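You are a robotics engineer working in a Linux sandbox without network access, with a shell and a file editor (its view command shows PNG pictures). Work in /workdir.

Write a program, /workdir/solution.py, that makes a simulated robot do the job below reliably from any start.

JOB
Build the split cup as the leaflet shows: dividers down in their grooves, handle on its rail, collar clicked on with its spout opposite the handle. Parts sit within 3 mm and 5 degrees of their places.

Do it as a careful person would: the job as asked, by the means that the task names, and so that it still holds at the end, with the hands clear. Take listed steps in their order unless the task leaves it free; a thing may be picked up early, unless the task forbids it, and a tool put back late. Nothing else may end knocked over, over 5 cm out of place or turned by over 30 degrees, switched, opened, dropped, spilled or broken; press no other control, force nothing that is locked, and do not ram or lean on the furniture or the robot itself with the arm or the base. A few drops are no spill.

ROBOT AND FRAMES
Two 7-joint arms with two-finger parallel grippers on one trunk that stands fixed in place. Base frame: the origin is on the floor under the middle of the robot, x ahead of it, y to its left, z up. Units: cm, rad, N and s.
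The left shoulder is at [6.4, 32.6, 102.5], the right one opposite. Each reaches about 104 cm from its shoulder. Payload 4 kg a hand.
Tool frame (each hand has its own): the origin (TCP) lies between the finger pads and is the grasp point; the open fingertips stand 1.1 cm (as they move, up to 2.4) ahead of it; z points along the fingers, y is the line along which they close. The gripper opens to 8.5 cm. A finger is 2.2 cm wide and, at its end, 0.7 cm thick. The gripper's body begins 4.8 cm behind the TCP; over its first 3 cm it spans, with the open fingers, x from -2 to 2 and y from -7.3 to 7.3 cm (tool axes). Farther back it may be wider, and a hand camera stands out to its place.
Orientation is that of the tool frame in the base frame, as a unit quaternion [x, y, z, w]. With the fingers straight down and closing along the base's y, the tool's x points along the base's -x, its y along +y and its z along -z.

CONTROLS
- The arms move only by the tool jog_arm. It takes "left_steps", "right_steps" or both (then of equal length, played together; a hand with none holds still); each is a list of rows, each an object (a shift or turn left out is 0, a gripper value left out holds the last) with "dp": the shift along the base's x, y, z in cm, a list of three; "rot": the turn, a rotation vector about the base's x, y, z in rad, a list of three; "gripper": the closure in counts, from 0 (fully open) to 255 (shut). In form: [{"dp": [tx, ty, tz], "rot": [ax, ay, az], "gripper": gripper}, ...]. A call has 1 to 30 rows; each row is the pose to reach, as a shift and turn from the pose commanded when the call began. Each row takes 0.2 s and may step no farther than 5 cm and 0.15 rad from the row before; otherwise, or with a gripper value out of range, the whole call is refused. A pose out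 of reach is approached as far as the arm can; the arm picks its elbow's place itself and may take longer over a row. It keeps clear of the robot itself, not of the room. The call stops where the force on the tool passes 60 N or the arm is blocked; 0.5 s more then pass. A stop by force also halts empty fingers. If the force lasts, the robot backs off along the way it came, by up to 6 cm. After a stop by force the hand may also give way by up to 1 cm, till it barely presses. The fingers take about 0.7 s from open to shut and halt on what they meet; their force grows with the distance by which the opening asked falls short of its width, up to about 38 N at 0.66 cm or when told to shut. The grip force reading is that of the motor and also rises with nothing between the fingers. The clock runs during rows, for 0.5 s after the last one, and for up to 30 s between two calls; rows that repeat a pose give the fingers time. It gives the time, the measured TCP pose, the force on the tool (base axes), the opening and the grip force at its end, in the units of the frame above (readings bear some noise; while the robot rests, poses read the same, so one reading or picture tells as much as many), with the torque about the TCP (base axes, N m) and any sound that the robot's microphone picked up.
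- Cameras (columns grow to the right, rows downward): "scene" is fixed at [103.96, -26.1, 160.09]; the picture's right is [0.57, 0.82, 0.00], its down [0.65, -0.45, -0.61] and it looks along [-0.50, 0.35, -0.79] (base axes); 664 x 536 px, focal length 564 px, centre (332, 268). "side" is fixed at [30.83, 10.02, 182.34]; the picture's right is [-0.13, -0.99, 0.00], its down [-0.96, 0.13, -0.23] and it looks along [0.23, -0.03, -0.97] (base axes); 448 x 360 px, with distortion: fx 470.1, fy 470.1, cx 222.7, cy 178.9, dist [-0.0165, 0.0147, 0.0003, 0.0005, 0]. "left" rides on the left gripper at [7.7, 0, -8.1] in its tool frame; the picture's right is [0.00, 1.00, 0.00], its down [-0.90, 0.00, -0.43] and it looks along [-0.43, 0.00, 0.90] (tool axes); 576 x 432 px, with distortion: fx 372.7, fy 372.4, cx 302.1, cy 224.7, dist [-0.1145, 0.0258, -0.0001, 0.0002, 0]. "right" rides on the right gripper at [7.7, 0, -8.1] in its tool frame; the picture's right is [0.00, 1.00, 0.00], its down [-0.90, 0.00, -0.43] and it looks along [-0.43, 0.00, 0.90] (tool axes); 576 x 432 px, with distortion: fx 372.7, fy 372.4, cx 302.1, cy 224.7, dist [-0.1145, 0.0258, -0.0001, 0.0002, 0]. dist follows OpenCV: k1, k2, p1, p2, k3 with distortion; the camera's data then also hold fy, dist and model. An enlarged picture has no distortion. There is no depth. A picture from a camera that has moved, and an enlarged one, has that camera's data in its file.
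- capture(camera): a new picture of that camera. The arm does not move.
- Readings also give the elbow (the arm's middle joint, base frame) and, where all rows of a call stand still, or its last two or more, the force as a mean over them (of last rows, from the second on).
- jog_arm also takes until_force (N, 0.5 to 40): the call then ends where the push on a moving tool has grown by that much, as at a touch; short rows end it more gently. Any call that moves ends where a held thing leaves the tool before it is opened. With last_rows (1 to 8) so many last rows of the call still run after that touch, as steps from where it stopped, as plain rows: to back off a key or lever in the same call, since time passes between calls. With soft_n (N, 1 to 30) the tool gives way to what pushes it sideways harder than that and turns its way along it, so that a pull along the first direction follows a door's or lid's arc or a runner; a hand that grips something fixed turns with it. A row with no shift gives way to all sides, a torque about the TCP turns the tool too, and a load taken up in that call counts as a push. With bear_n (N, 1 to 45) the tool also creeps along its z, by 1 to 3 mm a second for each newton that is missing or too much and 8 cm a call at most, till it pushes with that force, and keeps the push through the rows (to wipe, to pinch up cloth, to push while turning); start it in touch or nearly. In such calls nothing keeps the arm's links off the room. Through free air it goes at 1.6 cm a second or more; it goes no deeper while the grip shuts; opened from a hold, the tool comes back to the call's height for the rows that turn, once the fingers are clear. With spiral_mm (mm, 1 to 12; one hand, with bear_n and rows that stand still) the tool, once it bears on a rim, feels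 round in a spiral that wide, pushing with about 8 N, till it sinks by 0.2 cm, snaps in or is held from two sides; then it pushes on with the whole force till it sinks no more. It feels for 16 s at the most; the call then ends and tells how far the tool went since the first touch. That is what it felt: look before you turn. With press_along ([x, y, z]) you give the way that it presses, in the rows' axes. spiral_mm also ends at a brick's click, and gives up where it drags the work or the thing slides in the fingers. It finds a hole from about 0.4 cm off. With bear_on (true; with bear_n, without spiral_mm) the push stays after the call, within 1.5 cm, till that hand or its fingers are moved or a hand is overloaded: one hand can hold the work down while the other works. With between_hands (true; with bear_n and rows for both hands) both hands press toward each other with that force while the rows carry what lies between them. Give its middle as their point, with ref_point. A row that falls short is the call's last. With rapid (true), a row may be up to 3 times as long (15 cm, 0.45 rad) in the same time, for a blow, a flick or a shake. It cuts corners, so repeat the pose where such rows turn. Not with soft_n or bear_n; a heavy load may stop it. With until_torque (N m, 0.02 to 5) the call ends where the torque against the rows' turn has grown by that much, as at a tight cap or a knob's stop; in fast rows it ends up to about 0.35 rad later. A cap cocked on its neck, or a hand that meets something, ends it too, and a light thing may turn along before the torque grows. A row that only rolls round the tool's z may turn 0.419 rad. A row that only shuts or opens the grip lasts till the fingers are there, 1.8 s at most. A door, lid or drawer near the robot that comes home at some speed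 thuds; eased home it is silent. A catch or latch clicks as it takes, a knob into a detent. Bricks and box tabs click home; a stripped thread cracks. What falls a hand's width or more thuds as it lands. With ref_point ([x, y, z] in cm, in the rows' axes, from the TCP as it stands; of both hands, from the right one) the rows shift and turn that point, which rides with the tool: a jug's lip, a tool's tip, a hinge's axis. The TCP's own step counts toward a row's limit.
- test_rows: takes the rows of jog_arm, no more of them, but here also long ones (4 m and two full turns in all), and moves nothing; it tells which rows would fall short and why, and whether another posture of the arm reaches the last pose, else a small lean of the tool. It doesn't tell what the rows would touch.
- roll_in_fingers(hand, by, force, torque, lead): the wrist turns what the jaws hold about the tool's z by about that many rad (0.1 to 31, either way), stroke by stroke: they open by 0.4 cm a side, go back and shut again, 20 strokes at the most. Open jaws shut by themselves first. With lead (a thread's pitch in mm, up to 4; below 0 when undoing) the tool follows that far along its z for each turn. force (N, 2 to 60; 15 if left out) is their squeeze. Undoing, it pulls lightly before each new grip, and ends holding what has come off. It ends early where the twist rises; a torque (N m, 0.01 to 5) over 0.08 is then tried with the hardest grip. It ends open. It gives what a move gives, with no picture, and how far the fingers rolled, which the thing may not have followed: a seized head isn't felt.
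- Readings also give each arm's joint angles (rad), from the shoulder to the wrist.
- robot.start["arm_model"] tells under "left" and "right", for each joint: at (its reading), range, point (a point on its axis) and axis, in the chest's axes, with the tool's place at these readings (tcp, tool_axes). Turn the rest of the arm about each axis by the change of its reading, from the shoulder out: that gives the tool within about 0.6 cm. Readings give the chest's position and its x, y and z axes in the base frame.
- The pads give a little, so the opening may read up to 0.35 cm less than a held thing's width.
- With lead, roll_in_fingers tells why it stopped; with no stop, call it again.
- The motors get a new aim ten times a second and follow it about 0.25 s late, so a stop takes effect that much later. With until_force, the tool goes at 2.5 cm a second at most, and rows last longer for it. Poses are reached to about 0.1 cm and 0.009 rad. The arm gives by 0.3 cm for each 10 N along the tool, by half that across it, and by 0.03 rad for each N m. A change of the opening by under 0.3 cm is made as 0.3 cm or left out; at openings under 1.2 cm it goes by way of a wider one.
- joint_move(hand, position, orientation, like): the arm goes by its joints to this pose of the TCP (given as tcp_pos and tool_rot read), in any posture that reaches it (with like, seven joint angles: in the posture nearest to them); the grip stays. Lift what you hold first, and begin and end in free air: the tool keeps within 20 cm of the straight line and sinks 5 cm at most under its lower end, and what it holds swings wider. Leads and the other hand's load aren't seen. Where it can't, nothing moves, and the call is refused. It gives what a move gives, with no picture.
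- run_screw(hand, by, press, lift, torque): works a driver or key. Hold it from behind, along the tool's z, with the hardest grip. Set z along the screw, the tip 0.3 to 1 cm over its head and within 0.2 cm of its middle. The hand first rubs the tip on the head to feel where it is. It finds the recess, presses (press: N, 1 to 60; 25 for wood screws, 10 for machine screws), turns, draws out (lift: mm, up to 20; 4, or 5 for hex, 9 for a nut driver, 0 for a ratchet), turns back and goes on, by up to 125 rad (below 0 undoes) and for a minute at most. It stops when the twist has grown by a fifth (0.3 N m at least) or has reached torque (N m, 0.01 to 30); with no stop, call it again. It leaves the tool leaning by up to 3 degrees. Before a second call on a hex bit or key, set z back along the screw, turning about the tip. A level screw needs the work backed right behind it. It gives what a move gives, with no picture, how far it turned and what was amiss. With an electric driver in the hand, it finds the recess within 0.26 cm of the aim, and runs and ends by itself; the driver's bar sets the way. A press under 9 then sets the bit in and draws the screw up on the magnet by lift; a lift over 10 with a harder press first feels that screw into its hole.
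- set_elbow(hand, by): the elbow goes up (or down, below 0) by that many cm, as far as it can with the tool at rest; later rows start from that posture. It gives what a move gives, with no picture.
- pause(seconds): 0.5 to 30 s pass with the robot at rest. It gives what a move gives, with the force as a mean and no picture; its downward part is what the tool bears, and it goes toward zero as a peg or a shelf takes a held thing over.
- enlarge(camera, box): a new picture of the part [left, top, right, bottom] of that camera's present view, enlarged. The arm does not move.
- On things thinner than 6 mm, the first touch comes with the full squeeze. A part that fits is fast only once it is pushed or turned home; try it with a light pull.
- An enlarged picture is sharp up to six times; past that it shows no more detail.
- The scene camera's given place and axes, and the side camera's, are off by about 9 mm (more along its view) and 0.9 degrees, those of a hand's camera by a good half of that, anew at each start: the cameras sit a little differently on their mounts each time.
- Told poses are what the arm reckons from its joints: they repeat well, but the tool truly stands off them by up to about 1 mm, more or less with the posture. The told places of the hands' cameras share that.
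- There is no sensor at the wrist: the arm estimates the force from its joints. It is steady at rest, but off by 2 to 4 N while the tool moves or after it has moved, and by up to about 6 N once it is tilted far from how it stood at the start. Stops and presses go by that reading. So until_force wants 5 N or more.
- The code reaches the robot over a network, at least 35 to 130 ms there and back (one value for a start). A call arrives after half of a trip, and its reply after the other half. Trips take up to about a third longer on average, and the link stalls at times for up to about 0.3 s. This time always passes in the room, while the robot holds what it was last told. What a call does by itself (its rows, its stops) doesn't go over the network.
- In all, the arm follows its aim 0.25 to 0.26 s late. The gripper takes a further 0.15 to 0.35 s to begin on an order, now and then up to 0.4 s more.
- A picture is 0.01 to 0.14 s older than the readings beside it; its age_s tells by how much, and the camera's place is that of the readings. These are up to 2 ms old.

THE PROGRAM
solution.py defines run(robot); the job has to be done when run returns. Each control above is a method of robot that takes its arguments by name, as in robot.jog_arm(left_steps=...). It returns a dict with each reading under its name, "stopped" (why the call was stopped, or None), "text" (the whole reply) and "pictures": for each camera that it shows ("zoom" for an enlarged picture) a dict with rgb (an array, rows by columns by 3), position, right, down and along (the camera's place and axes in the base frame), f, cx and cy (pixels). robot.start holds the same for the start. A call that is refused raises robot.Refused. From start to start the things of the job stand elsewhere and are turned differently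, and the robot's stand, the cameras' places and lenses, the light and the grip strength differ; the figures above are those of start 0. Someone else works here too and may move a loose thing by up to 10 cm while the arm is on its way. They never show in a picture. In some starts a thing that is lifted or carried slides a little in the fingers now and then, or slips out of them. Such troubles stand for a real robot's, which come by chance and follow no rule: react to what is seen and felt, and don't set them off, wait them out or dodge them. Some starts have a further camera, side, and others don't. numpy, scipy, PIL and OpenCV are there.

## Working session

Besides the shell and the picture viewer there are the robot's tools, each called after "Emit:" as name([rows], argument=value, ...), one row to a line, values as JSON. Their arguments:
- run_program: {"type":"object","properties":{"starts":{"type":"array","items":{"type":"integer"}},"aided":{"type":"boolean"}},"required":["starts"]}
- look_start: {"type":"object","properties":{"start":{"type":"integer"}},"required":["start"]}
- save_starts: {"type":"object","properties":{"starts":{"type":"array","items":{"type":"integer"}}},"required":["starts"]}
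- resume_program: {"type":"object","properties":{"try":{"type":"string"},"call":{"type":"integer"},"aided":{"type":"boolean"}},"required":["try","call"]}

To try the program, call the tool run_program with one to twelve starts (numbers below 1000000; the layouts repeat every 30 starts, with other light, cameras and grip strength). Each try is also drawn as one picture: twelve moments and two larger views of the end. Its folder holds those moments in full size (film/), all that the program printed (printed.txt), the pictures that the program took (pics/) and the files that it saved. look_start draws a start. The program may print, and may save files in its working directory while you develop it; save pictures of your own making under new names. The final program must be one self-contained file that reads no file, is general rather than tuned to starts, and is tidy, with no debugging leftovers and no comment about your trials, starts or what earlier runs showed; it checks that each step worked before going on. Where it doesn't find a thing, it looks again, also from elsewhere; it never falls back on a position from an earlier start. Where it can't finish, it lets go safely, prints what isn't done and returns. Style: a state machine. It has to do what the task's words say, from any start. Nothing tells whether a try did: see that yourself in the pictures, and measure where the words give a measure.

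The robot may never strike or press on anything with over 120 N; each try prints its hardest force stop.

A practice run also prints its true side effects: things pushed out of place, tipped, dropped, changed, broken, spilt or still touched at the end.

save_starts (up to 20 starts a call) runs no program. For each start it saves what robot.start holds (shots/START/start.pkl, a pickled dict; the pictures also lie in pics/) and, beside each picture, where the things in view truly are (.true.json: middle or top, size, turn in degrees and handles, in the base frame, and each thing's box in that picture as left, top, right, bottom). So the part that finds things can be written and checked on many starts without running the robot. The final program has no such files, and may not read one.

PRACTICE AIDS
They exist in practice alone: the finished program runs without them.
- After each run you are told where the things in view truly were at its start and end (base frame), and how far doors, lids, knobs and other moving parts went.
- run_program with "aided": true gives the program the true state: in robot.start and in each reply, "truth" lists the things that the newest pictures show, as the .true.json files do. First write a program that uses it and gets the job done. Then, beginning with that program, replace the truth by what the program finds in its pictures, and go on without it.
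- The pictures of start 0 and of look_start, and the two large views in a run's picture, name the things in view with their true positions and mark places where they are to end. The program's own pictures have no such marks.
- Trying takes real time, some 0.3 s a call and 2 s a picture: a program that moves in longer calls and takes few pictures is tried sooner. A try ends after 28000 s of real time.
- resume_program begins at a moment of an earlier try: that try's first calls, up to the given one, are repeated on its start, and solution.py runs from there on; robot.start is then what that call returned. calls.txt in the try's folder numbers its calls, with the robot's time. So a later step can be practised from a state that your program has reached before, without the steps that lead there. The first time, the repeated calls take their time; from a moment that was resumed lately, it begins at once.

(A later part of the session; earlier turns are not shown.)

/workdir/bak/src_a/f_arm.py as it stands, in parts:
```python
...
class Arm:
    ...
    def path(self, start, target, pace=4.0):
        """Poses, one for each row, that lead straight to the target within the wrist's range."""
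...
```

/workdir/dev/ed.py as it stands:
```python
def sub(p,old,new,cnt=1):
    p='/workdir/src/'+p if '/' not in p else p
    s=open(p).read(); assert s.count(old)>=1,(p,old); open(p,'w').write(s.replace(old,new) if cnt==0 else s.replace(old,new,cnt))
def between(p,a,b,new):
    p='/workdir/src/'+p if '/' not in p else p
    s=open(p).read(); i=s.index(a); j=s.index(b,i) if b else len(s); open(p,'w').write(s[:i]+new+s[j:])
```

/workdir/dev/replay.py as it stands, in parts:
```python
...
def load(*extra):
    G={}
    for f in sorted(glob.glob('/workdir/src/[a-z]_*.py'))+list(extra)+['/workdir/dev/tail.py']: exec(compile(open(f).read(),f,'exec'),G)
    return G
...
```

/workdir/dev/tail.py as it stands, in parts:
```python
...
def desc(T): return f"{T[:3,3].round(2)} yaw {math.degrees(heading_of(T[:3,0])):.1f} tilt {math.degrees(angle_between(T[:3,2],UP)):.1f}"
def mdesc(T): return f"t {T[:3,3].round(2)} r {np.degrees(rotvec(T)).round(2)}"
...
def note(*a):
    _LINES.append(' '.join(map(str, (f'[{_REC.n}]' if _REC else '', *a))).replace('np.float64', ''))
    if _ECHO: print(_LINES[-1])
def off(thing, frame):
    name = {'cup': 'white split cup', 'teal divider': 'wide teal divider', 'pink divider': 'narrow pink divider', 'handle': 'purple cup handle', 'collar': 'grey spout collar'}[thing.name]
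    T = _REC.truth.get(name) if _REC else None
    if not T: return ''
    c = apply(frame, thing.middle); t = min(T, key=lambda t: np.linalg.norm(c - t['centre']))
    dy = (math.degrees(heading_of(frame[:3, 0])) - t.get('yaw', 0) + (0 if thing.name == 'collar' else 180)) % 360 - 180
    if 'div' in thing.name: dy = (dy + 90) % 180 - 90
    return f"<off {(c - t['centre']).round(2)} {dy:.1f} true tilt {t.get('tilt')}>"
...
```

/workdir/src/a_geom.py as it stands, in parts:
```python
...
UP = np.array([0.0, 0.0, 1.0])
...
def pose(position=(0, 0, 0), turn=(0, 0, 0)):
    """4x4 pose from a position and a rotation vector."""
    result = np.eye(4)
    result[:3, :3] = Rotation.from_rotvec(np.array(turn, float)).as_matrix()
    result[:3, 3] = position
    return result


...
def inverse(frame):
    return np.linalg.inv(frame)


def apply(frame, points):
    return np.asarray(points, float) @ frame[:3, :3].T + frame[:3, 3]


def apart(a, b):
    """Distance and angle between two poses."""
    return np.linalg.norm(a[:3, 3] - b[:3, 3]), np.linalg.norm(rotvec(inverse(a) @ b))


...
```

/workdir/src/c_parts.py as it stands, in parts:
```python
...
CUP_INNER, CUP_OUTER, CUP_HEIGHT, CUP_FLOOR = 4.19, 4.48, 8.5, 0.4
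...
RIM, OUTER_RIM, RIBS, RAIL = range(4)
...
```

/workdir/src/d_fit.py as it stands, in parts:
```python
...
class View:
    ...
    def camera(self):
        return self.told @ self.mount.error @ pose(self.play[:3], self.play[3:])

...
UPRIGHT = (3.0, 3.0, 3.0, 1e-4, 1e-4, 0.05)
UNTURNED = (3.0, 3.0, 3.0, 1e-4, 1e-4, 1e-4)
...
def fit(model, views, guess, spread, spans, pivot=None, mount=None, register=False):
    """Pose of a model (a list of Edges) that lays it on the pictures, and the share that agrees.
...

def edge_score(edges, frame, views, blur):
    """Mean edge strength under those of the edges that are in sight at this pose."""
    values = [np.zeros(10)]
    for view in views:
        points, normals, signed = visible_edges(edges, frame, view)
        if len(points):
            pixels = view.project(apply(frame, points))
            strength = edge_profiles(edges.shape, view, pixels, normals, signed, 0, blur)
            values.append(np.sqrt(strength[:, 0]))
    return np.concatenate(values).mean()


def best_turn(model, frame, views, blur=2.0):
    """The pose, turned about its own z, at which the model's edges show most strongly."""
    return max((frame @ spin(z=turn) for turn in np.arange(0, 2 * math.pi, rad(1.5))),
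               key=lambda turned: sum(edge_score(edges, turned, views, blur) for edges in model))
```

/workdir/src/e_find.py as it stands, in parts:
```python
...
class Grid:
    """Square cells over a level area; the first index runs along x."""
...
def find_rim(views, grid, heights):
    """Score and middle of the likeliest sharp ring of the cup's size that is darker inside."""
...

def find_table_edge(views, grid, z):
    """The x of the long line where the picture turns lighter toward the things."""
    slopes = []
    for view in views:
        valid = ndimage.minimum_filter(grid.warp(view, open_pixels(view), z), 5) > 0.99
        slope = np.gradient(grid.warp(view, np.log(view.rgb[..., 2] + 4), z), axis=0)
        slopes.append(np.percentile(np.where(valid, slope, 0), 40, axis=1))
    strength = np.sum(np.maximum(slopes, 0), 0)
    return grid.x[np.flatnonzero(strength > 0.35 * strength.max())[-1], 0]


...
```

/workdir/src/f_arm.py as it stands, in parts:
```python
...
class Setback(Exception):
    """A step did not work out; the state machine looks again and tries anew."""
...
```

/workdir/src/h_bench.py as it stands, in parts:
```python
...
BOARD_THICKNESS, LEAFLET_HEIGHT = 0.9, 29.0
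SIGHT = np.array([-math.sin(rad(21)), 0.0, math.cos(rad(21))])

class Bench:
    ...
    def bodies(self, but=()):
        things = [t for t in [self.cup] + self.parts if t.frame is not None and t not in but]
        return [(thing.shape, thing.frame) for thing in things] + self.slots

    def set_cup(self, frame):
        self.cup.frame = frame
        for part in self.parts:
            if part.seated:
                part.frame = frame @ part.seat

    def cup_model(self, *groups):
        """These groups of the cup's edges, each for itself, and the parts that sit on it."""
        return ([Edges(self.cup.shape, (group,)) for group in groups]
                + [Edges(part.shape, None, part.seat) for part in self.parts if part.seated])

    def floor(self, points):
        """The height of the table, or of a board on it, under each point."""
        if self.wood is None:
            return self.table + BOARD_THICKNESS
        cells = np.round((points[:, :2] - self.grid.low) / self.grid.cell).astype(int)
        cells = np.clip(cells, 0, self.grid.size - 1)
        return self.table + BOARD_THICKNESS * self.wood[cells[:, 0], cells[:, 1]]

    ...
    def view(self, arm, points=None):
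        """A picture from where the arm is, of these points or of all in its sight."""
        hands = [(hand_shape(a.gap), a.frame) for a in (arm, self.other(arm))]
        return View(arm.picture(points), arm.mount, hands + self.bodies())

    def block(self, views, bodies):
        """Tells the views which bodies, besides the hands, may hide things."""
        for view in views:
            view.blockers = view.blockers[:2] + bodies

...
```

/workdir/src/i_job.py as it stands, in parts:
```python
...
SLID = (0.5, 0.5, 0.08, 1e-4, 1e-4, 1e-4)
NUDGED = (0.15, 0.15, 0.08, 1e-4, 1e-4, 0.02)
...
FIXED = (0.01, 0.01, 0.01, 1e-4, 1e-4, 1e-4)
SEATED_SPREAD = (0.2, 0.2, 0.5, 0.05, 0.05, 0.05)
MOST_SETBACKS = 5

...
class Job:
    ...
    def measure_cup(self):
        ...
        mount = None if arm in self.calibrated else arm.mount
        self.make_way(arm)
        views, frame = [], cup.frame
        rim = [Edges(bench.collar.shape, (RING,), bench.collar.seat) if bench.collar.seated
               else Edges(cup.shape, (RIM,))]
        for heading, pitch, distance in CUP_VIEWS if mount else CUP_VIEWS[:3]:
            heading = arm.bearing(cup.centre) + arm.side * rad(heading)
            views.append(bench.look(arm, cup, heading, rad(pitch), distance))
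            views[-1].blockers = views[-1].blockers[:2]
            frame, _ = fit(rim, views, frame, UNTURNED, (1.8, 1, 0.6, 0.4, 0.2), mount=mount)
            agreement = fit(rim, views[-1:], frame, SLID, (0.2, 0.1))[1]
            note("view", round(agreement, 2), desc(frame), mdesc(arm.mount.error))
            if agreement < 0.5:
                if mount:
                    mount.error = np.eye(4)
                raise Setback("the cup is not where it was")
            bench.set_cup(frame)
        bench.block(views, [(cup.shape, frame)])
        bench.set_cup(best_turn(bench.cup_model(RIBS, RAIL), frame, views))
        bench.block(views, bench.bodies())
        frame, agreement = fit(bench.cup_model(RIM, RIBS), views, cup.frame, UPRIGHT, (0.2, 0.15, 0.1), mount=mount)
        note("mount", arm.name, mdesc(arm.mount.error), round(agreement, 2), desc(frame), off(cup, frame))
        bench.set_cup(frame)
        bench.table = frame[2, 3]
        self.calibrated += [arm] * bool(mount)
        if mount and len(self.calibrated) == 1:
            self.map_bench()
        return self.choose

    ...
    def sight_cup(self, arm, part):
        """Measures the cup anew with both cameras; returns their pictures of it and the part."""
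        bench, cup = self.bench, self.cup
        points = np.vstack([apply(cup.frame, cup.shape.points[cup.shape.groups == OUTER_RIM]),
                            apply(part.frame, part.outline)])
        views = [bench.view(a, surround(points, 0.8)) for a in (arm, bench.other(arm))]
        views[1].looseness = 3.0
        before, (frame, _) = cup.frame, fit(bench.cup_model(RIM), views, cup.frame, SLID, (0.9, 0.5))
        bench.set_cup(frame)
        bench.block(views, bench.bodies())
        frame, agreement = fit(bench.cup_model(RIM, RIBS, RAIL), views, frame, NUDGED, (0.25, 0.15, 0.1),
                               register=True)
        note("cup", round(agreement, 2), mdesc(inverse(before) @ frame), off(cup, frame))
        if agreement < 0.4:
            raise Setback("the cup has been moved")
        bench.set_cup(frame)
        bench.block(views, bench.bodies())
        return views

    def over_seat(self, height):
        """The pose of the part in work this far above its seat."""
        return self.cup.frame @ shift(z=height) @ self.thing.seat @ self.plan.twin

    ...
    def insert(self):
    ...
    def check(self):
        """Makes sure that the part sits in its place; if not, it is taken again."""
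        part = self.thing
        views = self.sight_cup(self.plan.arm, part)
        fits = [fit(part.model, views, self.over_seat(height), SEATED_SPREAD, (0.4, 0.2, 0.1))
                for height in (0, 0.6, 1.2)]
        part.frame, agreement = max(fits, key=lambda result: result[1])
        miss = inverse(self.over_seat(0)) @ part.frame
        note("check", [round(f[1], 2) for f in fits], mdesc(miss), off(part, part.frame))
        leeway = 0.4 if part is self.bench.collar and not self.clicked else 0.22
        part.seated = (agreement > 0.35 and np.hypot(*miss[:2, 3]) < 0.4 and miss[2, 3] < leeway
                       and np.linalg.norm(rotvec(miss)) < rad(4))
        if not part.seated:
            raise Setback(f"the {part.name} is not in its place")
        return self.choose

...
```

```bash
cd /workdir && cat > /tmp/e1.py <<'EOF'
import sys; sys.path.insert(0,'/workdir/dev')
from ed import *
# ---- perception-only changes
sub('d_fit.py','''def edge_score(edges, frame, views, blur):''','''def best_fit(fits):
    return max(fits, key=lambda result: result[1])


def edge_score(edges, frame, views, blur):''')
sub('h_bench.py','''    def floor(self, points):''','''    def fit_cup(self, views, guess, groups, spread, spans, **options):
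        """Fits the cup, with the parts that sit on it, and keeps the result as its pose."""
        self.set_cup(guess)
        self.block(views, self.bodies())
        frame, agreement = fit(self.cup_model(*groups), views, guess, spread, spans, **options)
        self.set_cup(frame)
        self.block(views, self.bodies())
        return frame, agreement

    def shows_seated(self, views, part):
        """Whether the pictures show the part in its place on the cup."""
        seat = self.cup.frame @ part.seat
        frame, agreement = fit(part.model, views, seat, SEATED_SPREAD, (0.3, 0.15, 0.1))
        note("check", part.name, round(agreement, 2), mdesc(inverse(seat) @ frame), off(part, frame))
        return agreement > 0.45 and apart(seat, frame)[0] < 0.25

    def floor(self, points):''')
sub('h_bench.py','''SIGHT = np''','''SEATED_SPREAD = (0.1, 0.1, 0.1, 1e-4, 1e-4, 1e-4)
SIGHT = np''')
sub('i_job.py','''SEATED_SPREAD = (0.2, 0.2, 0.5, 0.05, 0.05, 0.05)
''','')
sub('e_find.py','''def find_table_edge(''','''def centre_on_rim(view, cup):
    """Gives the view the play that lays the rim which it shows on the rim of the cup's pose."""
    rim = apply(cup, UP * CUP_HEIGHT)
    _, seen = find_rim([view], Grid(rim - 8, rim + 8, 0.15), rim[2] + np.arange(-2, 2.1, 0.5))
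    view.play[:3] = (rim - seen) @ view.camera[:3, :3]
    note("centred", (rim - seen).round(2), _)


def find_table_edge(''')
between('i_job.py','''            views[-1].blockers = views[-1].blockers[:2]''','''        note("mount"''','''            bench.block(views, [])
            if mount:
                centre_on_rim(views[-1], frame)
            frame, _ = fit(rim, views, frame, UNTURNED, (0.6, 0.4, 0.2), mount=mount)
            agreement = fit(rim, views[-1:], frame, SLID, (0.2, 0.1))[1]
            note("view", round(agreement, 2), desc(frame), mdesc(arm.mount.error))
            if agreement < 0.5:
                if mount:
                    mount.error = np.eye(4)
                raise Setback("the cup is not where it was")
            bench.set_cup(frame)
        bench.block(views, [(cup.shape, frame)])
        turned = best_turn(bench.cup_model(RIBS, RAIL), frame, views)
        frame, agreement = bench.fit_cup(views, turned, (RIM, RIBS), UPRIGHT, (0.2, 0.15, 0.1), mount=mount)
''')
sub('i_job.py','''        bench.set_cup(frame)
        bench.table = frame[2, 3]
''','''        bench.table = frame[2, 3]
''')
between('i_job.py','''        before, (frame, _) = cup.frame''','''    def over_seat''','''        before, groups = cup.frame, (RIM, RIBS, RAIL)
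        slid, _ = fit(bench.cup_model(RIM), views, before, SLID, (0.9, 0.5))
        guess, _ = best_fit([bench.fit_cup(views, guess, groups, NUDGED, (0.25, 0.15)) for guess in (before, slid)])
        frame, agreement = bench.fit_cup(views, guess, groups, NUDGED, (0.15, 0.1), register=True)
        note("cup", round(agreement, 2), mdesc(inverse(before) @ frame), off(cup, frame))
        if agreement < 0.4:
            bench.set_cup(before)
            raise Setback("the cup has been moved")
        return views

''')
between('i_job.py','''        fits = [fit(part.model, views, self.over_seat(height), SEATED''','''        if not part.seated:
            raise Setback(f"the {part.name} is not in its place")''','''        for q in self.bench.parts:
            if not q.seated and q is not part: self.bench.shows_seated(views, q)
        part.seated = self.bench.shows_seated(views, part)
        self.bench.set_cup(self.cup.frame)
''')
EOF
python3 /tmp/e1.py && export OMP_NUM_THREADS=1 OPENBLAS_NUM_THREADS=1
(for r in 10 3 12 2 4 6; do echo == $r; python3 dev/replay.py 024_start$r; done) > /tmp/a.txt 2>&1 & (for r in 1 7 14 9 8 11; do echo == $r; python3 dev/replay.py 024_start$r; done) > /tmp/b.txt 2>&1; wait; grep -h "==\|centred\|mount\|setback\|diverged\|Error" /tmp/a.txt /tmp/b.txt | cut -c1-150 | awk '/centred/{printf "%s ", $0; next}{print}' | sed 's/centred//g; s/\(0\.[0-9][0-9]\)[0-9]*/\1/g' | cut -c1-420
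```

```text
== 10
[22]  [-0.25  0.2  -1.  ] 0.22 [25]  [0.35 0.5  0.5 ] 0.21 [28]  [0.05 0.5  0.5 ] 0.22 [31]  [0.2 0.2 0.5] 0.19 [34]  [0.35 0.2  0.5 ] 0.21 [37]  [ 0.35 -0.1   0.5 ] 0.21 [40]  [ 0.05 -0.4   0.5 ] 0.21 [40] mount right t [-0.12 -0.24 -0.67] r [0.14 0.46 0.43] 0.95 [61.12 -5.6  75.99] yaw 179.4 tilt 0.0 <off [0.05 0.01 0.04] -0.6 true tilt 0>
[59]  [-0.4   0.35  1.5 ] 0.23 diverged at call 60: test_rows for jog_arm
== 3
[21]  [0.2  0.35 0.  ] 0.20 [24]  [-0.4  0.5  0.5] 0.22 [28]  [0.2  0.35 0.5 ] 0.22 [31]  [0.2  0.05 0.5 ] 0.17 [34]  [0.2  0.05 0.5 ] 0.20 [37]  [ 0.2 -0.1  0.5] 0.20 [40]  [ 0.05 -0.25  0.5 ] 0.21 [40] mount right t [-0.1  -0.14  0.54] r [ 0.54 -0.26  0.31] 0.94 [68.43 -5.16 76.05] yaw 143.1 tilt 0.0 <off [-0.03 -0.02  0.1 ] 0.1 true tilt 0>
[58]  [-1.15  0.2   1.5 ] 0.24 [61]  [ 0.2 -0.4  1. ] 0.21 [64]  [ 0.05 -0.1   0.5 ] 0.21 [67]  [0.05 0.2  0.5 ] 0.18 [70]  [0.35 0.2  0.5 ] 0.21 [73]  [0.35 0.5  0.5 ] 0.20 [76]  [0.05 0.8  0.5 ] 0.20 [76] mount left t [ 0.07  0.07 -1.17] r [-0.37  0.    0.27] 0.96 [61.3  -0.94 76.01] yaw -115.3 tilt 0.0 <off [0.06 0.04 0.06] -0.3 true tilt 0>
setback in pick: the right arm did not get to [61. 14. 92.]
diverged at call 90: jog_arm for enlarge
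== 12
[21]  [-0.25  0.35  0.  ] 0.21 [24]  [0.2 0.5 0.5] 0.22 [27]  [-0.1  0.5  0.5] 0.22 [30]  [0.2  0.05 0.5 ] 0.18 [33]  [0.35 0.05 0.5 ] 0.20 [36]  [ 0.35 -0.1   0.5 ] 0.21 [39]  [0.2  0.05 0.  ] 0.21 [39] mount right t [ 0.42 -0.18 -0.52] r [ 0.25 -0.12  0.06] 0.96 [69.23 -1.57 76.02] yaw 142.3 tilt 0.0 <off [-0.02  0.08  0.07] 0.3 true tilt 0>
setback in pick: the cup has been moved
[75]  [ 0.65 -0.1  -0.5 ] 0.20 [78]  [-0.4  0.5  0. ] 0.20 [81]  [0.35 0.35 0.  ] 0.19 [84]  [0.2 0.2 0.5] 0.19 [87]  [0.2 0.2 0.5] 0.21 [90]  [0.2  0.05 0.  ] 0.19 [93]  [-0.1   0.65  0.5 ] 0.22 [93] mount left t [-0.35 -0.3   1.78] r [-0.41 -0.14 -0.34] 0.96 [69.16  4.51 76.  ] yaw 142.5 tilt 0.0 <off [ 0.01 -0.04  0.05] -0.5 true tilt 0>
setback in pick: the left arm did not get to [70. 30. 92.]
diverged at call 158: jog_arm for enlarge
== 2
[23]  [ 0.8  0.2 -0.5] 0.21 [26]  [0.2  0.05 0.5 ] 0.22 [29]  [ 0.05 -0.25  0.5 ] 0.20 [32]  [0.2 0.2 0.5] 0.19 [35]  [0.2 0.2 0.5] 0.23 [38]  [0.2 0.5 0.5] 0.21 [41]  [-0.1   0.65  0.5 ] 0.23 [41] mount left t [ 0.1   0.23 -0.17] r [-0.28 -0.3   0.01] 0.97 [71.34 17.62 75.95] yaw -87.4 tilt 0.0 <off [-0.03 -0.05  0.  ] -0.4 true tilt 0>
[60]  [-2.2 -0.4  1.5] 0.22 [63]  [0.2 0.5 0.5] 0.22 [66]  [0.05 0.05 0.  ] 0.20 [69]  [0.2  0.35 0.5 ] 0.18 [72]  [0.35 0.2  0.5 ] 0.21 [75]  [ 0.2  -0.25  0.5 ] 0.20 [78]  [ 0.05 -0.4   0.5 ] 0.21 [78] mount right t [-0.03 -0.26 -2.1 ] r [-0.01 -0.11  0.32] 0.96 [62.08 17.92 76.07] yaw -116.0 tilt 0.0 <off [ 0.03 -0.09  0.12] 0.0 true tilt 0>
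setback in align: the left arm did not get to [61. 18. 96.]
diverged at call 154: test_rows for jog_arm
== 4
[23]  [ 0.05  0.05 -0.5 ] 0.21 [26]  [ 0.2  -0.25  0.5 ] 0.24 [29]  [ 0.05 -0.4   0.5 ] 0.22 [32]  [0.05 0.2  0.5 ] 0.20 [35]  [0.35 0.2  0.5 ] 0.23 [38]  [0.2 0.5 0.5] 0.21 [41]  [-0.1   0.65  0.5 ] 0.21 [41] mount left t [ 0.16  0.12 -0.72] r [-0.1   0.2  -0.56] 0.96 [64.07 11.57 76.03] yaw -28.6 tilt 0.0 <off [ 0.07 -0.01  0.08] 0.4 true tilt 0>
[60]  [ 0.2 -0.4  0. ] 0.23 [63]  [-0.55  0.2   0.5 ] 0.20 [66]  [-0.1   0.35  0.5 ] 0.20 [69]  [0.05 0.2  0.5 ] 0.19 [72]  [0.35 0.05 0.5 ] 0.20 [75]  [ 0.35 -0.1   0.5 ] 0.19 [78]  [ 0.05 -0.55  0.5 ] 0.21 [78] mount right t [-0.43 -0.13  0.32] r [-0.11 -0.26  0.15] 0.97 [56.11  9.94 75.95] yaw -114.2 tilt 0.0 <off [-0.03  0.02  0.  ] -0.2 true tilt 0>
setback in pick: the left arm did not get to [65. 29. 92.]
diverged at call 211: jog_arm for enlarge
== 6
[28]  [ 0.2   0.05 -0.5 ] 0.22 [31]  [0.2  0.35 0.5 ] 0.22 [34]  [ 0.05 -0.4   0.5 ] 0.22 [37]  [0.05 0.05 0.5 ] 0.20 [40]  [0.35 0.2  0.5 ] 0.23 [43]  [0.35 0.35 0.5 ] 0.21 [46]  [-0.1   0.65  0.5 ] 0.23 [46] mount left t [ 0.06  0.76 -0.41] r [ 0.42 -0.32  0.25] 0.96 [64.53 14.5  76.03] yaw -92.4 tilt 0.0 <off [0.   0.03 0.08] -0.4 true tilt 0>
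setback in pick: the cup has been moved
[90] mount left t [ 0.06  0.76 -0.41] r [ 0.42 -0.32  0.25] 0.99 [58.93 15.51 76.01] yaw -92.5 tilt 0.0 <off [ 0.   -0.06  0.06] -0.5 true tilt 0>
[111]  [-1.3  -0.25  1.5 ] 0.22 [114]  [0.2  0.35 0.5 ] 0.23 [117]  [-0.4  0.5  0.5] 0.20 [120]  [0.05 0.05 0.5 ] 0.20 [123]  [0.2  0.05 0.5 ] 0.22 [126]  [ 0.35 -0.1   0.5 ] 0.21 [129]  [ 0.2 -0.4  0.5] 0.21 [129] mount right t [-0.02  0.26 -1.06] r [ 0.07 -0.1   0.23] 0.96 [56.67 13.96 75.95] yaw -115.8 tilt 0.0 <off [ 0.02 -0.05  0.  ] 0.2 true tilt 0>
setback in locate: no clear way for the right arm to [ 36. -46. 108.]
[247] mount left t [ 0.06  0.76 -0.41] r [ 0.42 -0.32  0.25] 0.89 [57.12 13.89 76.01] yaw -114.7 tilt 0.0 <off [-0.02 -0.03  0.06] -0.7 true tilt 0>
setback in align: the left arm did not get to [ 54.  15. 102.]
diverged at call 306: test_rows for jog_arm
== 1
[24]  [-0.25  0.05  0.5 ] 0.22 [27]  [-0.25  0.2   0.  ] 0.23 [30]  [ 0.05 -0.1   0.5 ] 0.21 [33]  [0.05 0.05 0.5 ] 0.19 [36]  [0.35 0.2  0.5 ] 0.22 [39]  [0.35 0.5  0.5 ] 0.21 [42]  [-0.1  0.8  0.5] 0.23 [42] mount left t [ 0.33 -0.    0.51] r [ 0.01 -0.06  0.14] 0.97 [62.61  7.94 76.03] yaw 125.4 tilt 0.0 <off [ 0.08 -0.    0.08] 0.4 true tilt 0>
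[62]  [ 1.4  0.2 -0.5] 0.23 [65]  [ 0.05 -0.25  0.  ] 0.20 [68]  [0.05 0.5  0.5 ] 0.20 [71]  [0.2  0.05 0.5 ] 0.19 [74]  [0.2  0.05 0.5 ] 0.21 [77]  [0.05 0.2  0.  ] 0.19 [80]  [ 0.05 -0.4   0.5 ] 0.20 [80] mount right t [0.4  0.47 0.89] r [ 0.66 -0.47  0.2 ] 0.96 [55.82  2.17 76.03] yaw -115.1 tilt 0.0 <off [-0.02 -0.04  0.08] -0.1 true tilt 0>
setback in pick: the teal divider has slipped out of the fingers
[172] mount left t [ 0.33 -0.    0.51] r [ 0.01 -0.06  0.14] 0.87 [55.86  2.   76.01] yaw -114.7 tilt 0.0 <off [ 0.02 -0.02  0.06] 0.3 true tilt 0>
setback in locate: the teal divider is not where it was
[214] mount left t [ 0.33 -0.    0.51] r [ 0.01 -0.06  0.14] 0.88 [55.87  2.01 76.02] yaw -114.8 tilt 0.0 <off [ 0.03 -0.01  0.07] 0.2 true tilt 0>
diverged at call 289: test_rows for jog_arm
== 7
[21]  [-0.1   0.35 -0.5 ] 0.22 [24]  [0.05 0.5  0.5 ] 0.19 [27]  [-0.1   0.35  0.5 ] 0.21 [30]  [0.5  0.05 0.5 ] 0.19 [33]  [0.2  0.05 0.5 ] 0.20 [36]  [0.2 0.2 0. ] 0.20 [39]  [0.2 0.2 0. ] 0.20 [39] mount right t [-0.03 -0.76 -0.23] r [-0.27  0.04 -0.08] 0.98 [66.65 -0.18 76.03] yaw 20.9 tilt 0.0 <off [-0.02  0.03  0.08] -0.1 true tilt 0>
[60]  [-0.25 -0.1   0.5 ] 0.21 [63]  [0.2  0.05 0.5 ] 0.21 [66]  [ 0.05 -0.1   0.5 ] 0.21 [69]  [0.05 0.2  0.5 ] 0.19 [72]  [0.35 0.05 0.5 ] 0.22 [75]  [0.35 0.35 0.5 ] 0.21 [78]  [0.05 0.65 0.5 ] 0.22 [78] mount left t [-0.12  0.41 -0.52] r [ 0.48 -0.06  0.27] 0.95 [61.08 -0.98 76.  ] yaw -115.0 tilt 0.0 <off [0.04 0.   0.05] -0.0 true tilt 0>
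setback in pick: the left arm did not get to [62. 16. 92.]
diverged at call 90: jog_arm for enlarge
== 14
[23]  [-0.25  0.2   0.  ] 0.22 [26]  [-0.1   0.05  0.5 ] 0.21 [29]  [ 0.2  -0.25  0.5 ] 0.20 [32]  [0.05 0.05 0.5 ] 0.19 [35]  [0.2 0.2 0. ] 0.20 [38]  [0.35 0.5  0.5 ] 0.19 [41]  [-0.1  0.8  0.5] 0.22 [41] mount left t [0.22 0.1  0.25] r [ 0.02 -0.07  0.24] 0.95 [59.05  9.56 75.99] yaw -62.0 tilt 0.0 <off [0.02 0.05 0.04] 0.0 true tilt 0>
[60]  [ 0.8   0.35 -0.5 ] 0.22 [63]  [-0.4  -0.25  0.  ] 0.21 [66]  [0.2  0.05 0.  ] 0.19 [69]  [0.05 0.05 0.5 ] 0.18 [72]  [0.2 0.2 0.5] 0.20 [75]  [0.35 0.05 0.5 ] 0.19 [78]  [ 0.2 -0.4  0.5] 0.20 [78] mount right t [0.09 0.15 1.23] r [ 0.33 -0.22  0.04] 0.96 [51.28  5.89 75.97] yaw -115.9 tilt 0.0 <off [ 0.03 -0.13  0.02] 0.1 true tilt 0>
diverged at call 308: jog_arm for enlarge
== 9
[21]  [ 0.8  0.8 -1.5] 0.21 [24]  [0.35 0.5  0.5 ] 0.22 [27]  [0.2  0.35 0.5 ] 0.21 [30]  [0.2 0.2 0.5] 0.18 [33]  [0.35 0.05 0.5 ] 0.22 [36]  [ 0.35 -0.1   0.5 ] 0.21 [39]  [ 0.05 -0.4   0.5 ] 0.20 [39] mount right t [ 0.09 -0.38 -0.23] r [0.54 0.14 0.22] 0.94 [63.02 -3.35 75.99] yaw -92.0 tilt 0.0 <off [ 0.   -0.02  0.04] 0.0 true tilt 0>
[58]  [-1.15  0.05  0.5 ] 0.21 [61]  [ 0.2  -0.25  1.  ] 0.20 [64]  [ 0.05 -0.1   0.5 ] 0.21 [67]  [0.2  0.05 0.5 ] 0.18 [70]  [0.35 0.05 0.5 ] 0.21 [73]  [0.35 0.35 0.5 ] 0.20 [76]  [0.05 0.65 0.5 ] 0.20 [76] mount left t [ 0.04 -0.19 -0.74] r [ 0.03 -0.84  0.21] 0.96 [56.98 -3.18 75.97] yaw -114.5 tilt 0.0 <off [-0.06  0.    0.02] -0.5 true tilt 0>
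setback in align: the left arm did not get to [57. 12. 96.]
diverged at call 96: test_rows for jog_arm
== 8
[23]  [ 0.5 -0.1 -0.5] 0.21 [26]  [ 0.35 -0.1   0.5 ] 0.21 [29]  [0.2  0.05 0.5 ] 0.20 [32]  [0.2 0.2 0.5] 0.18 [35]  [0.35 0.2  0.5 ] 0.21 [38]  [0.35 0.5  0.5 ] 0.21 [41]  [-0.1   0.65  0.5 ] 0.22 [41] mount left t [-0.36 -0.42 -0.08] r [ 0.15  0.36 -0.25] 0.97 [67.7  10.74 76.03] yaw 0.7 tilt 0.0 <off [0.07 0.04 0.08] -0.3 true tilt 0>
setback in pick: the cup has been moved
[81] mount left t [-0.36 -0.42 -0.08] r [ 0.15  0.36 -0.25] 0.7 [60.25  4.46 76.04] yaw 2.5 tilt 0.0 <off [0.02 0.09 0.09] 3.5 true tilt 0>
[99]  [-0.85  0.05  0.5 ] 0.23 [102]  [0.35 0.35 0.5 ] 0.22 [105]  [0.05 0.2  0.5 ] 0.20 [108]  [0.05 0.2  0.5 ] 0.17 [111]  [0.2  0.05 0.5 ] 0.22 [114]  [ 0.2 -0.1  0.5] 0.21 [117]  [ 0.05 -0.4   0.5 ] 0.22 [117] mount right t [ 0.32 -0.1  -0.7 ] r [ 0.06 -0.54 -0.42] 0.95 [61.64  8.96 76.02] yaw -118.0 tilt 0.0 <off [ 0.08 -0.04  0.07] -0.0 true tilt 0>
setback in finish: the left arm did not get to [ 36.  46. 108.]
setback in measure_cup: the left camera has no view of [62.  7. 82.]
setback in measure_cup: the left camera has no view of [62.  7. 82.]
setback in measure_cup: the left camera has no view of [62.  7. 82.]
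== 11
[23]  [0.05 0.2  0.  ] 0.22 [26]  [-0.1   0.35  0.5 ] 0.19 [29]  [0.2  0.05 0.5 ] 0.20 [32]  [0.05 0.2  0.5 ] 0.18 [35]  [0.35 0.2  0.5 ] 0.21 [38]  [0.2 0.5 0.5] 0.18 [41]  [0.2 0.2 0. ] 0.21 [41] mount left t [-0.34  0.37  0.49] r [-0.14 -0.15 -0.31] 0.97 [65.75  8.56 75.99] yaw 58.7 tilt 0.0 <off [ 0.04 -0.05  0.04] -0.3 true tilt 0>
[63]  [-0.25 -0.25  0.5 ] 0.24 [67]  [-0.25  0.35  0.5 ] 0.22 [70]  [-0.1   0.35  0.5 ] 0.22 [74]  [0.05 0.2  0.5 ] 0.18 [78]  [0.2 0.2 0.5] 0.20 [81]  [ 0.35 -0.1   0.5 ] 0.21 [85]  [ 0.05 -0.4   0.5 ] 0.22 [85] mount right t [ 0.04 -0.08  0.13] r [-0.27 -0.64  0.24] 0.93 [61.29  6.   75.92] yaw -113.9 tilt 0.0 <off [-0.04 -0.02 -0.03] 0.1 true tilt 0>
setback in pick: the left arm did not get to [61. 40. 92.]
diverged at call 177: jog_arm for enlarge
```

```bash
cd /workdir && grep -h "==\|\] check\|\] cup" /tmp/a.txt /tmp/b.txt | cut -c1-130 | awk '/== (1|14|8|6)$/{p=1} /== (10|3|12|2|4|7|9|11)$/{p=0} p' | grep -v "check \(handle\|collar\) 0.[01]" | head -150; grep "mount" runs/024_start8/notes.txt
```

```text
== 6
[157] cup 0.92 t [-0.03 -0.01  0.05] r [-0.   -0.    0.15] <off [ 0.02 -0.02  0.05] 0.4 true tilt 0>
[161] cup 0.92 t [-0.03 -0.01 -0.  ] r [ 0.    0.   -0.02] <off [0.03 0.01 0.05] 0.3 true tilt 0>
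[168] cup 0.92 t [-0.05 -0.02  0.02] r [-0.    0.   -0.02] <off [ 0.04 -0.04  0.07] 0.3 true tilt 0>
[168] check teal divider 0.0 t [0. 0. 0.] r [-0.  0. -0.] <off [-1.63  0.77  0.02] 0.3 true tilt 0>
[168] check pink divider 0.02 t [0.02 0.01 0.  ] r [-0.  0.  0.] <off [ -7.67 -15.77  -0.48] -25.7 true tilt 0>
[168] check pink divider 0.02 t [0.   0.05 0.07] r [-0. -0.  0.] <off [-12.31 -13.52  -0.41] -25.7 true tilt 0>
[168] check collar 0.25 t [-0.02  0.    0.07] r [ 0.  0. -0.] <off [-6.41 27.63  6.51] -118.7 true tilt 0>
[168] check teal divider 0.97 t [-0.03  0.03 -0.01] r [-0. -0. -0.] <off [ 0.04 -0.    0.01] 0.3 true tilt 0>
[196] cup 0.83 t [ 0.01  0.01 -0.04] r [-0.   -0.    0.16] <off [ 0.04 -0.05  0.03] 0.5 true tilt 0>
[200] cup 0.81 t [-0.02 -0.    0.  ] r [-0.    0.   -0.13] <off [ 0.05 -0.03  0.04] 0.4 true tilt 0>
[207] cup 0.87 t [0.01 0.47 0.05] r [0.   0.   1.07] <off [-0.02 -0.04  0.08] -0.6 true tilt 0>
[207] check pink divider 0.02 t [-0.   -0.05 -0.01] r [ 0.  0. -0.] <off [ -7.27 -15.88  -0.48] -24.6 true tilt 0>
[207] check pink divider 0.02 t [0.   0.04 0.06] r [-0. -0.  0.] <off [-11.91 -13.76  -0.41] -24.6 true tilt 0>
[207] check collar 0.31 t [-0.01  0.04  0.11] r [ 0.  0. -0.] <off [-6.02 27.47  6.56] -117.6 true tilt 0>
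[207] check teal divider 0.65 t [-0.02 -0.02 -0.02] r [ 0. -0.  0.] <off [-0.01 -0.02  0.01] -0.6 true tilt 0>
[271] cup 0.82 t [ 0.01  0.02 -0.04] r [ 0.   -0.    0.35] <off [-0.   -0.05  0.02] -0.3 true tilt 0>
[275] cup 0.79 t [ 0.02 -0.01  0.  ] r [ 0.   -0.   -0.03] <off [-0.02 -0.06  0.02] -0.4 true tilt 0>
[282] cup 0.79 t [ 0.01 -0.31  0.05] r [ 0.   -0.   -0.04] <off [-0.   -0.05  0.07] -0.4 true tilt 0>
[282] check pink divider 0.03 t [-0.04  0.04  0.09] r [-0. -0.  0.] <off [-4.68  2.17  0.12] -0.4 true tilt 0>
[282] check collar 0.25 t [-0.02 -0.01  0.1 ] r [ 0.  0. -0.] <off [-6.27 27.54  6.55] -117.4 true tilt 0>
[282] check pink divider 0.99 t [ 0.02  0.04 -0.01] r [-0. -0.  0.] <off [ 0.03 -0.03  0.01] -0.4 true tilt 0>
== 1
[108] cup 0.92 t [-0.    0.04 -0.03] r [0.   0.   0.09] <off [ 0.02 -0.06  0.04] 0.0 true tilt 0>
[112] cup 0.9 t [-0.02 -0.02  0.02] r [ 0.    0.   -0.02] <off [ 0.01 -0.03  0.07] -0.0 true tilt 0>
[119] cup 0.94 t [0.16 0.09 0.03] r [0.   0.   0.31] <off [ 0.03 -0.01  0.09] 0.3 true tilt 0>
[119] check teal divider 0.0 t [0. 0. 0.] r [0. 0. 0.] <off [-1.55  0.68  0.04] 0.3 true tilt 0>
[119] check pink divider 0.0 t [0. 0. 0.] r [ 0. -0. -0.] <off [ -7.57 -25.38  -0.46] -27.7 true tilt 0>
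[119] check pink divider 0.02 t [-0.    0.06  0.07] r [-0. -0.  0.] <off [-12.24 -23.23  -0.38] -27.7 true tilt 0>
[119] check collar 0.34 t [-0.02  0.04  0.09] r [ 0.  0. -0.] <off [-6.97 28.79  6.55] 174.3 true tilt 0>
[119] check teal divider 0.74 t [-0.04 -0.04 -0.  ] r [-0. -0.  0.] <off [ 0.07 -0.02  0.04] 0.3 true tilt 0>
[236] cup 0.89 t [ 0.03  0.04 -0.04] r [ 0.   -0.    0.06] <off [ 0.05 -0.05  0.03] 0.3 true tilt 0>
[240] cup 0.9 t [-0.01 -0.02  0.01] r [-0. -0.  0.] <off [ 0.03 -0.03  0.04] 0.3 true tilt 0>
[247] cup 0.86 t [0.01 0.46 0.03] r [0.   0.   0.98] <off [ 0.06 -0.03  0.07] 0.3 true tilt 0>
[247] check pink divider 0.0 t [0. 0. 0.] r [0. 0. 0.] <off [ -7.13 -25.56  -0.48] -26.7 true tilt 0>
[247] check pink divider 0.04 t [0.   0.04 0.06] r [-0.  0. -0.] <off [-11.86 -23.48  -0.42] -26.7 true tilt 0>
[247] check collar 0.35 t [-0.02  0.06  0.1 ] r [ 0. -0. -0.] <off [-6.58 28.58  6.53] 175.3 true tilt 0>
[247] check teal divider 0.72 t [ 0.03 -0.02  0.  ] r [-0. -0. -0.] <off [0.03 0.03 0.02] 0.3 true tilt 0>
[277] cup 0.84 t [ 0.02  0.02 -0.04] r [ 0.   -0.    0.22] <off [ 0.07 -0.06  0.03] 0.5 true tilt 0>
[281] cup 0.83 t [-0.01 -0.02  0.  ] r [ 0.   -0.   -0.07] <off [ 0.05 -0.05  0.03] 0.4 true tilt 0>
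[288] cup 0.88 t [ 0.   -0.47  0.04] r [-0.    0.   -0.67] <off [ 0.01 -0.06  0.07] -0.2 true tilt 0>
[288] check pink divider 0.0 t [0. 0. 0.] r [ 0.  0. -0.] <off [-4.63  2.22  0.02] -0.2 true tilt 0>
[288] check collar 0.39 t [-0.04  0.03  0.13] r [-0. -0. -0.] <off [-6.99 28.72  6.58] 174.8 true tilt 0>
[288] check pink divider 0.65 t [ 0.07 -0.06  0.  ] r [ 0. -0. -0.] <off [0.04 0.05 0.02] -0.2 true tilt 0>
== 14
[105] cup 0.92 t [-0.08 -0.   -0.  ] r [ 0.   -0.    0.17] <off [ 0.06 -0.06  0.02] 0.2 true tilt 0>
[109] cup 0.9 t [ 0.   -0.02  0.03] r [ 0.   -0.   -0.07] <off [ 0.04 -0.05  0.04] 0.2 true tilt 0>
[116] cup 0.97 t [0.02 0.02 0.01] r [ 0.   -0.   -0.02] <off [0.05 0.03 0.05] 0.2 true tilt 0>
[116] check teal divider 0.0 t [0. 0. 0.] r [ 0. -0.  0.] <off [-1.61  0.83  0.  ] 0.2 true tilt 0>
[116] check pink divider 0.08 t [0.05 0.04 0.02] r [-0.  0. -0.] <off [ -7.35 -22.65  -0.48] -26.8 true tilt 0>
[116] check pink divider 0.02 t [0.   0.05 0.07] r [-0. -0.  0.] <off [-11.99 -20.35  -0.43] -26.8 true tilt 0>
[116] check collar 0.33 t [-0.05  0.03  0.08] r [ 0. -0. -0.] <off [ 0.87 32.49  6.8 ] 156.2 true tilt 9>
[116] check teal divider 0.99 t [ 0.03  0.02 -0.01] r [ 0. -0.  0.] <off [ 0.02  0.01 -0.01] 0.2 true tilt 0>
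[143] cup 0.9 t [ 0.02 -0.   -0.03] r [-0.   -0.    0.03] <off [0.04 0.01 0.02] 0.2 true tilt 0>
[147] cup 0.9 t [0.01 0.02 0.01] r [-0. -0.  0.] <off [ 0.06 -0.01  0.03] 0.2 true tilt 0>
[154] cup 0.85 t [-0.02  0.43  0.01] r [ 0.   -0.    1.49] <off [-0.03  0.02  0.05] -0.3 true tilt 0>
[154] check pink divider 0.0 t [0. 0. 0.] r [0. 0. 0.] <off [ -6.93 -22.73  -0.5 ] -25.3 true tilt 0>
[154] check pink divider 0.03 t [0. 0. 0.] r [-0.  0. -0.] <off [-11.66 -20.59  -0.5 ] -25.3 true tilt 0>
[154] check collar 0.32 t [-0.04 -0.01  0.08] r [-0. -0. -0.] <off [ 1.3  32.28  6.8 ] 157.7 true tilt 9>
[154] check teal divider 0.71 t [ 0.01  0.05 -0.02] r [ 0. -0.  0.] <off [ 0.02  0.08 -0.03] -0.3 true tilt 0>
[181] cup 0.84 t [ 0.04  0.02 -0.04] r [-0.   -0.    0.12] <off [-0.03 -0.03  0.  ] -0.2 true tilt 0>
[185] cup 0.83 t [-0.   -0.    0.04] r [-0.   -0.   -0.03] <off [-0.03 -0.02  0.04] -0.2 true tilt 0>
[192] cup 0.81 t [-0.03 -0.48  0.02] r [-0.    0.   -0.58] <off [0.04 0.01 0.06] 0.2 true tilt 0>
[192] check pink divider 0.07 t [-0.   -0.13 -0.15] r [ 0.  0. -0.] <off [-4.8   2.27 -0.15] 0.2 true tilt 0>
[192] check collar 0.34 t [-0.04  0.02  0.08] r [ 0. -0.  0.] <off [ 0.85 32.47  6.81] 157.2 true tilt 9>
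[192] check pink divider 0.71 t [-0.01  0.01 -0.  ] r [-0. -0. -0.] <off [0.05 0.04 0.  ] 0.2 true tilt 0>
[219] cup 0.85 t [ 0.04  0.02 -0.04] r [-0.  -0.  -0.2] <off [ 0.04 -0.04  0.02] -0.0 true tilt 0>
[223] cup 0.86 t [-0.01  0.    0.03] r [-0.   -0.    0.01] <off [ 0.05 -0.03  0.04] 0.0 true tilt 0>
[230] cup 0.82 t [-0.02  0.44  0.01] r [-0.   -0.    0.57] <off [-0.03 -0.    0.05] -0.4 true tilt 0>
[230] check collar 0.35 t [-0.07  0.01  0.07] r [ 0. -0. -0.] <off [ 1.27 32.24  6.8 ] 157.6 true tilt 9>
[230] check pink divider 0.68 t [ 0.05  0.04 -0.01] r [ 0. -0.  0.] <off [ 0.06  0.03 -0.01] -0.4 true tilt 0>
[260] cup 0.73 t [ 0.05  0.05 -0.04] r [-0.   -0.    0.18] <off [-0.01 -0.07  0.01] -0.2 true tilt 0>
[264] cup 0.76 t [0.02 0.   0.02] r [-0.   -0.    0.01] <off [-0.01 -0.09  0.03] -0.2 true tilt 0>
[267] cup 0.77 t [-0.04 -0.02 -0.02] r [-0.   -0.   -0.02] <off [-0.01 -0.05  0.01] -0.3 true tilt 0>
[274] cup 0.71 t [-0.05 -0.01  0.01] r [-0.   -0.    0.33] <off [ 0.01 -0.1   0.02] 0.1 true tilt 0>
[274] check collar 0.38 t [-0.04  0.02  0.12] r [-0. -0.  0.] <off [ 1.31 32.28  6.81] 158.1 true tilt 9>
[274] check handle 0.84 t [ 0.01 -0.01 -0.05] r [ 0.  0. -0.] <off [ 0.03  0.03 -0.05] 0.1 true tilt 1>
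[302] cup 0.8 t [ 0.01 -0.01 -0.  ] r [ 0.    0.   -0.15] <off [-0.01 -0.1   0.02] -0.1 true tilt 0>
[306] cup 0.7 t [-0.02  0.01 -0.02] r [ 0.    0.   -0.13] <off [ 0.01 -0.09 -0.  ] -0.2 true tilt 0>
== 8
[144] cup 0.95 t [-0.   -0.08 -0.05] r [-0.   0.   0.4] <off [ 0.01 -0.    0.02] 0.3 true tilt 0>
[148] cup 0.93 t [0.02 0.   0.01] r [ 0.    0.   -0.02] <off [ 0.   -0.02  0.04] 0.3 true tilt 0>
[155] cup 0.95 t [-0.02  0.02 -0.01] r [0.   0.   0.07] <off [0.03 0.09 0.03] 0.4 true tilt 0>
[155] check teal divider 0.0 t [0. 0. 0.] r [ 0. -0.  0.] <off [-1.6   0.91 -0.02] 0.4 true tilt 0>
[155] check pink divider 0.0 t [0. 0. 0.] r [ 0. -0.  0.] <off [ -6.   -17.91  -0.52] -25.6 true tilt 0>
[155] check pink divider 0.02 t [-0.    0.05  0.07] r [-0. -0.  0.] <off [-10.57 -15.53  -0.44] -25.6 true tilt 0>
[155] check collar 0.3 t [-0.01  0.05  0.09] r [-0.  0. -0.] <off [-5.11 36.47  6.49] 31.4 true tilt 0>
[155] check teal divider 0.72 t [ 0.01  0.02 -0.02] r [ 0.  0. -0.] <off [ 0.01  0.05 -0.03] 0.4 true tilt 0>
[182] cup 0.89 t [ 0.01  0.02 -0.01] r [-0.    0.   -0.02] <off [0.05 0.07 0.02] 0.4 true tilt 0>
[186] cup 0.9 t [-0.01 -0.   -0.  ] r [-0.    0.   -0.08] <off [0.05 0.08 0.02] 0.3 true tilt 0>
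[193] cup 0.84 t [0.05 0.55 0.04] r [0.   0.   1.81] <off [0.03 0.07 0.06] 0.1 true tilt 0>
[193] check pink divider 0.0 t [-0.   -0.01 -0.  ] r [ 0.  0. -0.] <off [ -5.5  -18.15  -0.49] -23.9 true tilt 0>
[193] check pink divider 0.04 t [-0.    0.04  0.06] r [-0. -0.  0.] <off [-10.13 -15.9   -0.43] -23.9 true tilt 0>
[193] check collar 0.29 t [ 0.   -0.    0.08] r [0. 0. 0.] <off [-4.59 36.15  6.51] 33.1 true tilt 0>
[193] check teal divider 0.63 t [-0.01  0.05 -0.01] r [-0.  0.  0.] <off [ 0.01  0.06 -0.  ] 0.1 true tilt 0>
[221] cup 0.84 t [ 0.01  0.02 -0.03] r [-0.    0.    0.01] <off [0.05 0.05 0.02] 0.1 true tilt 0>
[225] cup 0.83 t [-0.   -0.03 -0.01] r [-0.    0.    0.07] <off [0.02 0.07 0.02] 0.2 true tilt 0>
[232] cup 0.89 t [-0.01 -0.21  0.03] r [-0.    0.   -0.45] <off [0.03 0.07 0.05] -0.3 true tilt 0>
[232] check pink divider 0.02 t [ 0.   -0.01 -0.02] r [ 0. -0.  0.] <off [-4.66  2.34 -0.02] -0.3 true tilt 0>
[232] check collar 0.3 t [-0.03  0.03  0.09] r [ 0. -0. -0.] <off [-4.83 36.24  6.51] 32.7 true tilt 0>
[232] check pink divider 0.99 t [-0.05 -0.02 -0.01] r [ 0. -0.  0.] <off [ 0.02  0.09 -0.02] -0.3 true tilt 0>
[259] cup 0.85 t [-0.    0.01 -0.03] r [-0.   -0.    0.08] <off [0.04 0.06 0.02] -0.2 true tilt 0>
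[263] cup 0.84 t [ 0.   -0.01  0.  ] r [-0.   -0.    0.03] <off [0.03 0.07 0.02] -0.1 true tilt 0>
[270] cup 0.78 t [0.01 0.47 0.04] r [-0.   -0.    1.51] <off [0.06 0.05 0.06] 0.4 true tilt 0>
[270] check collar 0.27 t [-0.    0.05  0.12] r [-0.  0. -0.] <off [-4.45 36.06  6.55] 34.4 true tilt 0>
[270] check pink divider 0.88 t [-0.07 -0.01  0.  ] r [ 0. -0.  0.] <off [0.05 0.02 0.01] 0.4 true tilt 0>
[300] cup 0.72 t [-0.04  0.07  0.01] r [ 0.   -0.    0.03] <off [0.14 0.05 0.07] 0.4 true tilt 0>
[304] cup 0.74 t [ 0.    0.01 -0.  ] r [ 0.   -0.    0.06] <off [0.14 0.05 0.07] 0.5 true tilt 0>
[307] cup 0.73 t [-0.   -0.01 -0.01] r [ 0.   -0.   -0.02] <off [0.14 0.05 0.05] 0.4 true tilt 0>
[314] cup 0.67 t [-0.09 -0.02  0.02] r [ 0.   -0.   -0.21] <off [0.15 0.04 0.08] 0.2 true tilt 0>
[314] check collar 0.32 t [-0.02 -0.    0.16] r [0. 0. 0.] <off [-4.31 36.12  6.61] 34.2 true tilt 0>
[314] check handle 0.83 t [ 0.02  0.02 -0.04] r [ 0.  0. -0.] <off [0.12 0.09 0.02] 0.2 true tilt 1>
[341] cup 0.74 t [ 0.02 -0.02  0.02] r [0.  0.  0.1] <off [0.13 0.03 0.1 ] 0.3 true tilt 0>
[345] cup 0.76 t [-0.01 -0.    0.02] r [-0. -0.  0.] <off [0.13 0.04 0.12] 0.3 true tilt 0>
[351] cup 0.61 t [-0.02  0.02  0.11] r [ 0.   -0.   -0.24] <off [0.05 0.06 0.23] 0.1 true tilt 0>
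[351] check collar 0.71 t [0. 0. 0.] r [-0.  0.  0.] <off [ 0.1  -0.04  0.11] -1.9 true tilt 0>
[362] cup 0.64 t [-0.01 -0.07 -0.05] r [-0.   -0.    0.82] <off [0.   0.09 0.19] 0.9 true tilt 0>
[381] cup 0.69 t [ 0.01  0.02 -0.1 ] r [ 0.   -0.   -0.31] <off [0.01 0.08 0.08] 0.6 true tilt 0>
[381] check collar 0.81 t [ 0. -0. -0.] r [0. 0. 0.] <off [0.05 0.08 0.05] -1.4 true tilt 0>
[41] mount left t [-0.36 -0.42 -0.08] r [ 0.15  0.36 -0.25] 0.97 [67.7  10.74 76.03] yaw 0.7 tilt 0.0 <off [0.07 0.04 0.08] -0.3 true tilt 0>
[81] mount left t [-0.36 -0.42 -0.08] r [ 0.15  0.36 -0.25] 0.7 [60.25  4.46 76.04] yaw 2.5 tilt 0.0 <off [0.02 0.09 0.09] 3.5 true tilt 0>
[117] mount right t [ 0.32 -0.1  -0.7 ] r [ 0.06 -0.54 -0.42] 0.95 [61.64  8.96 76.02] yaw -118.0 tilt 0.0 <off [ 0.08 -0.04  0.07] -0.0 true tilt 0>
```

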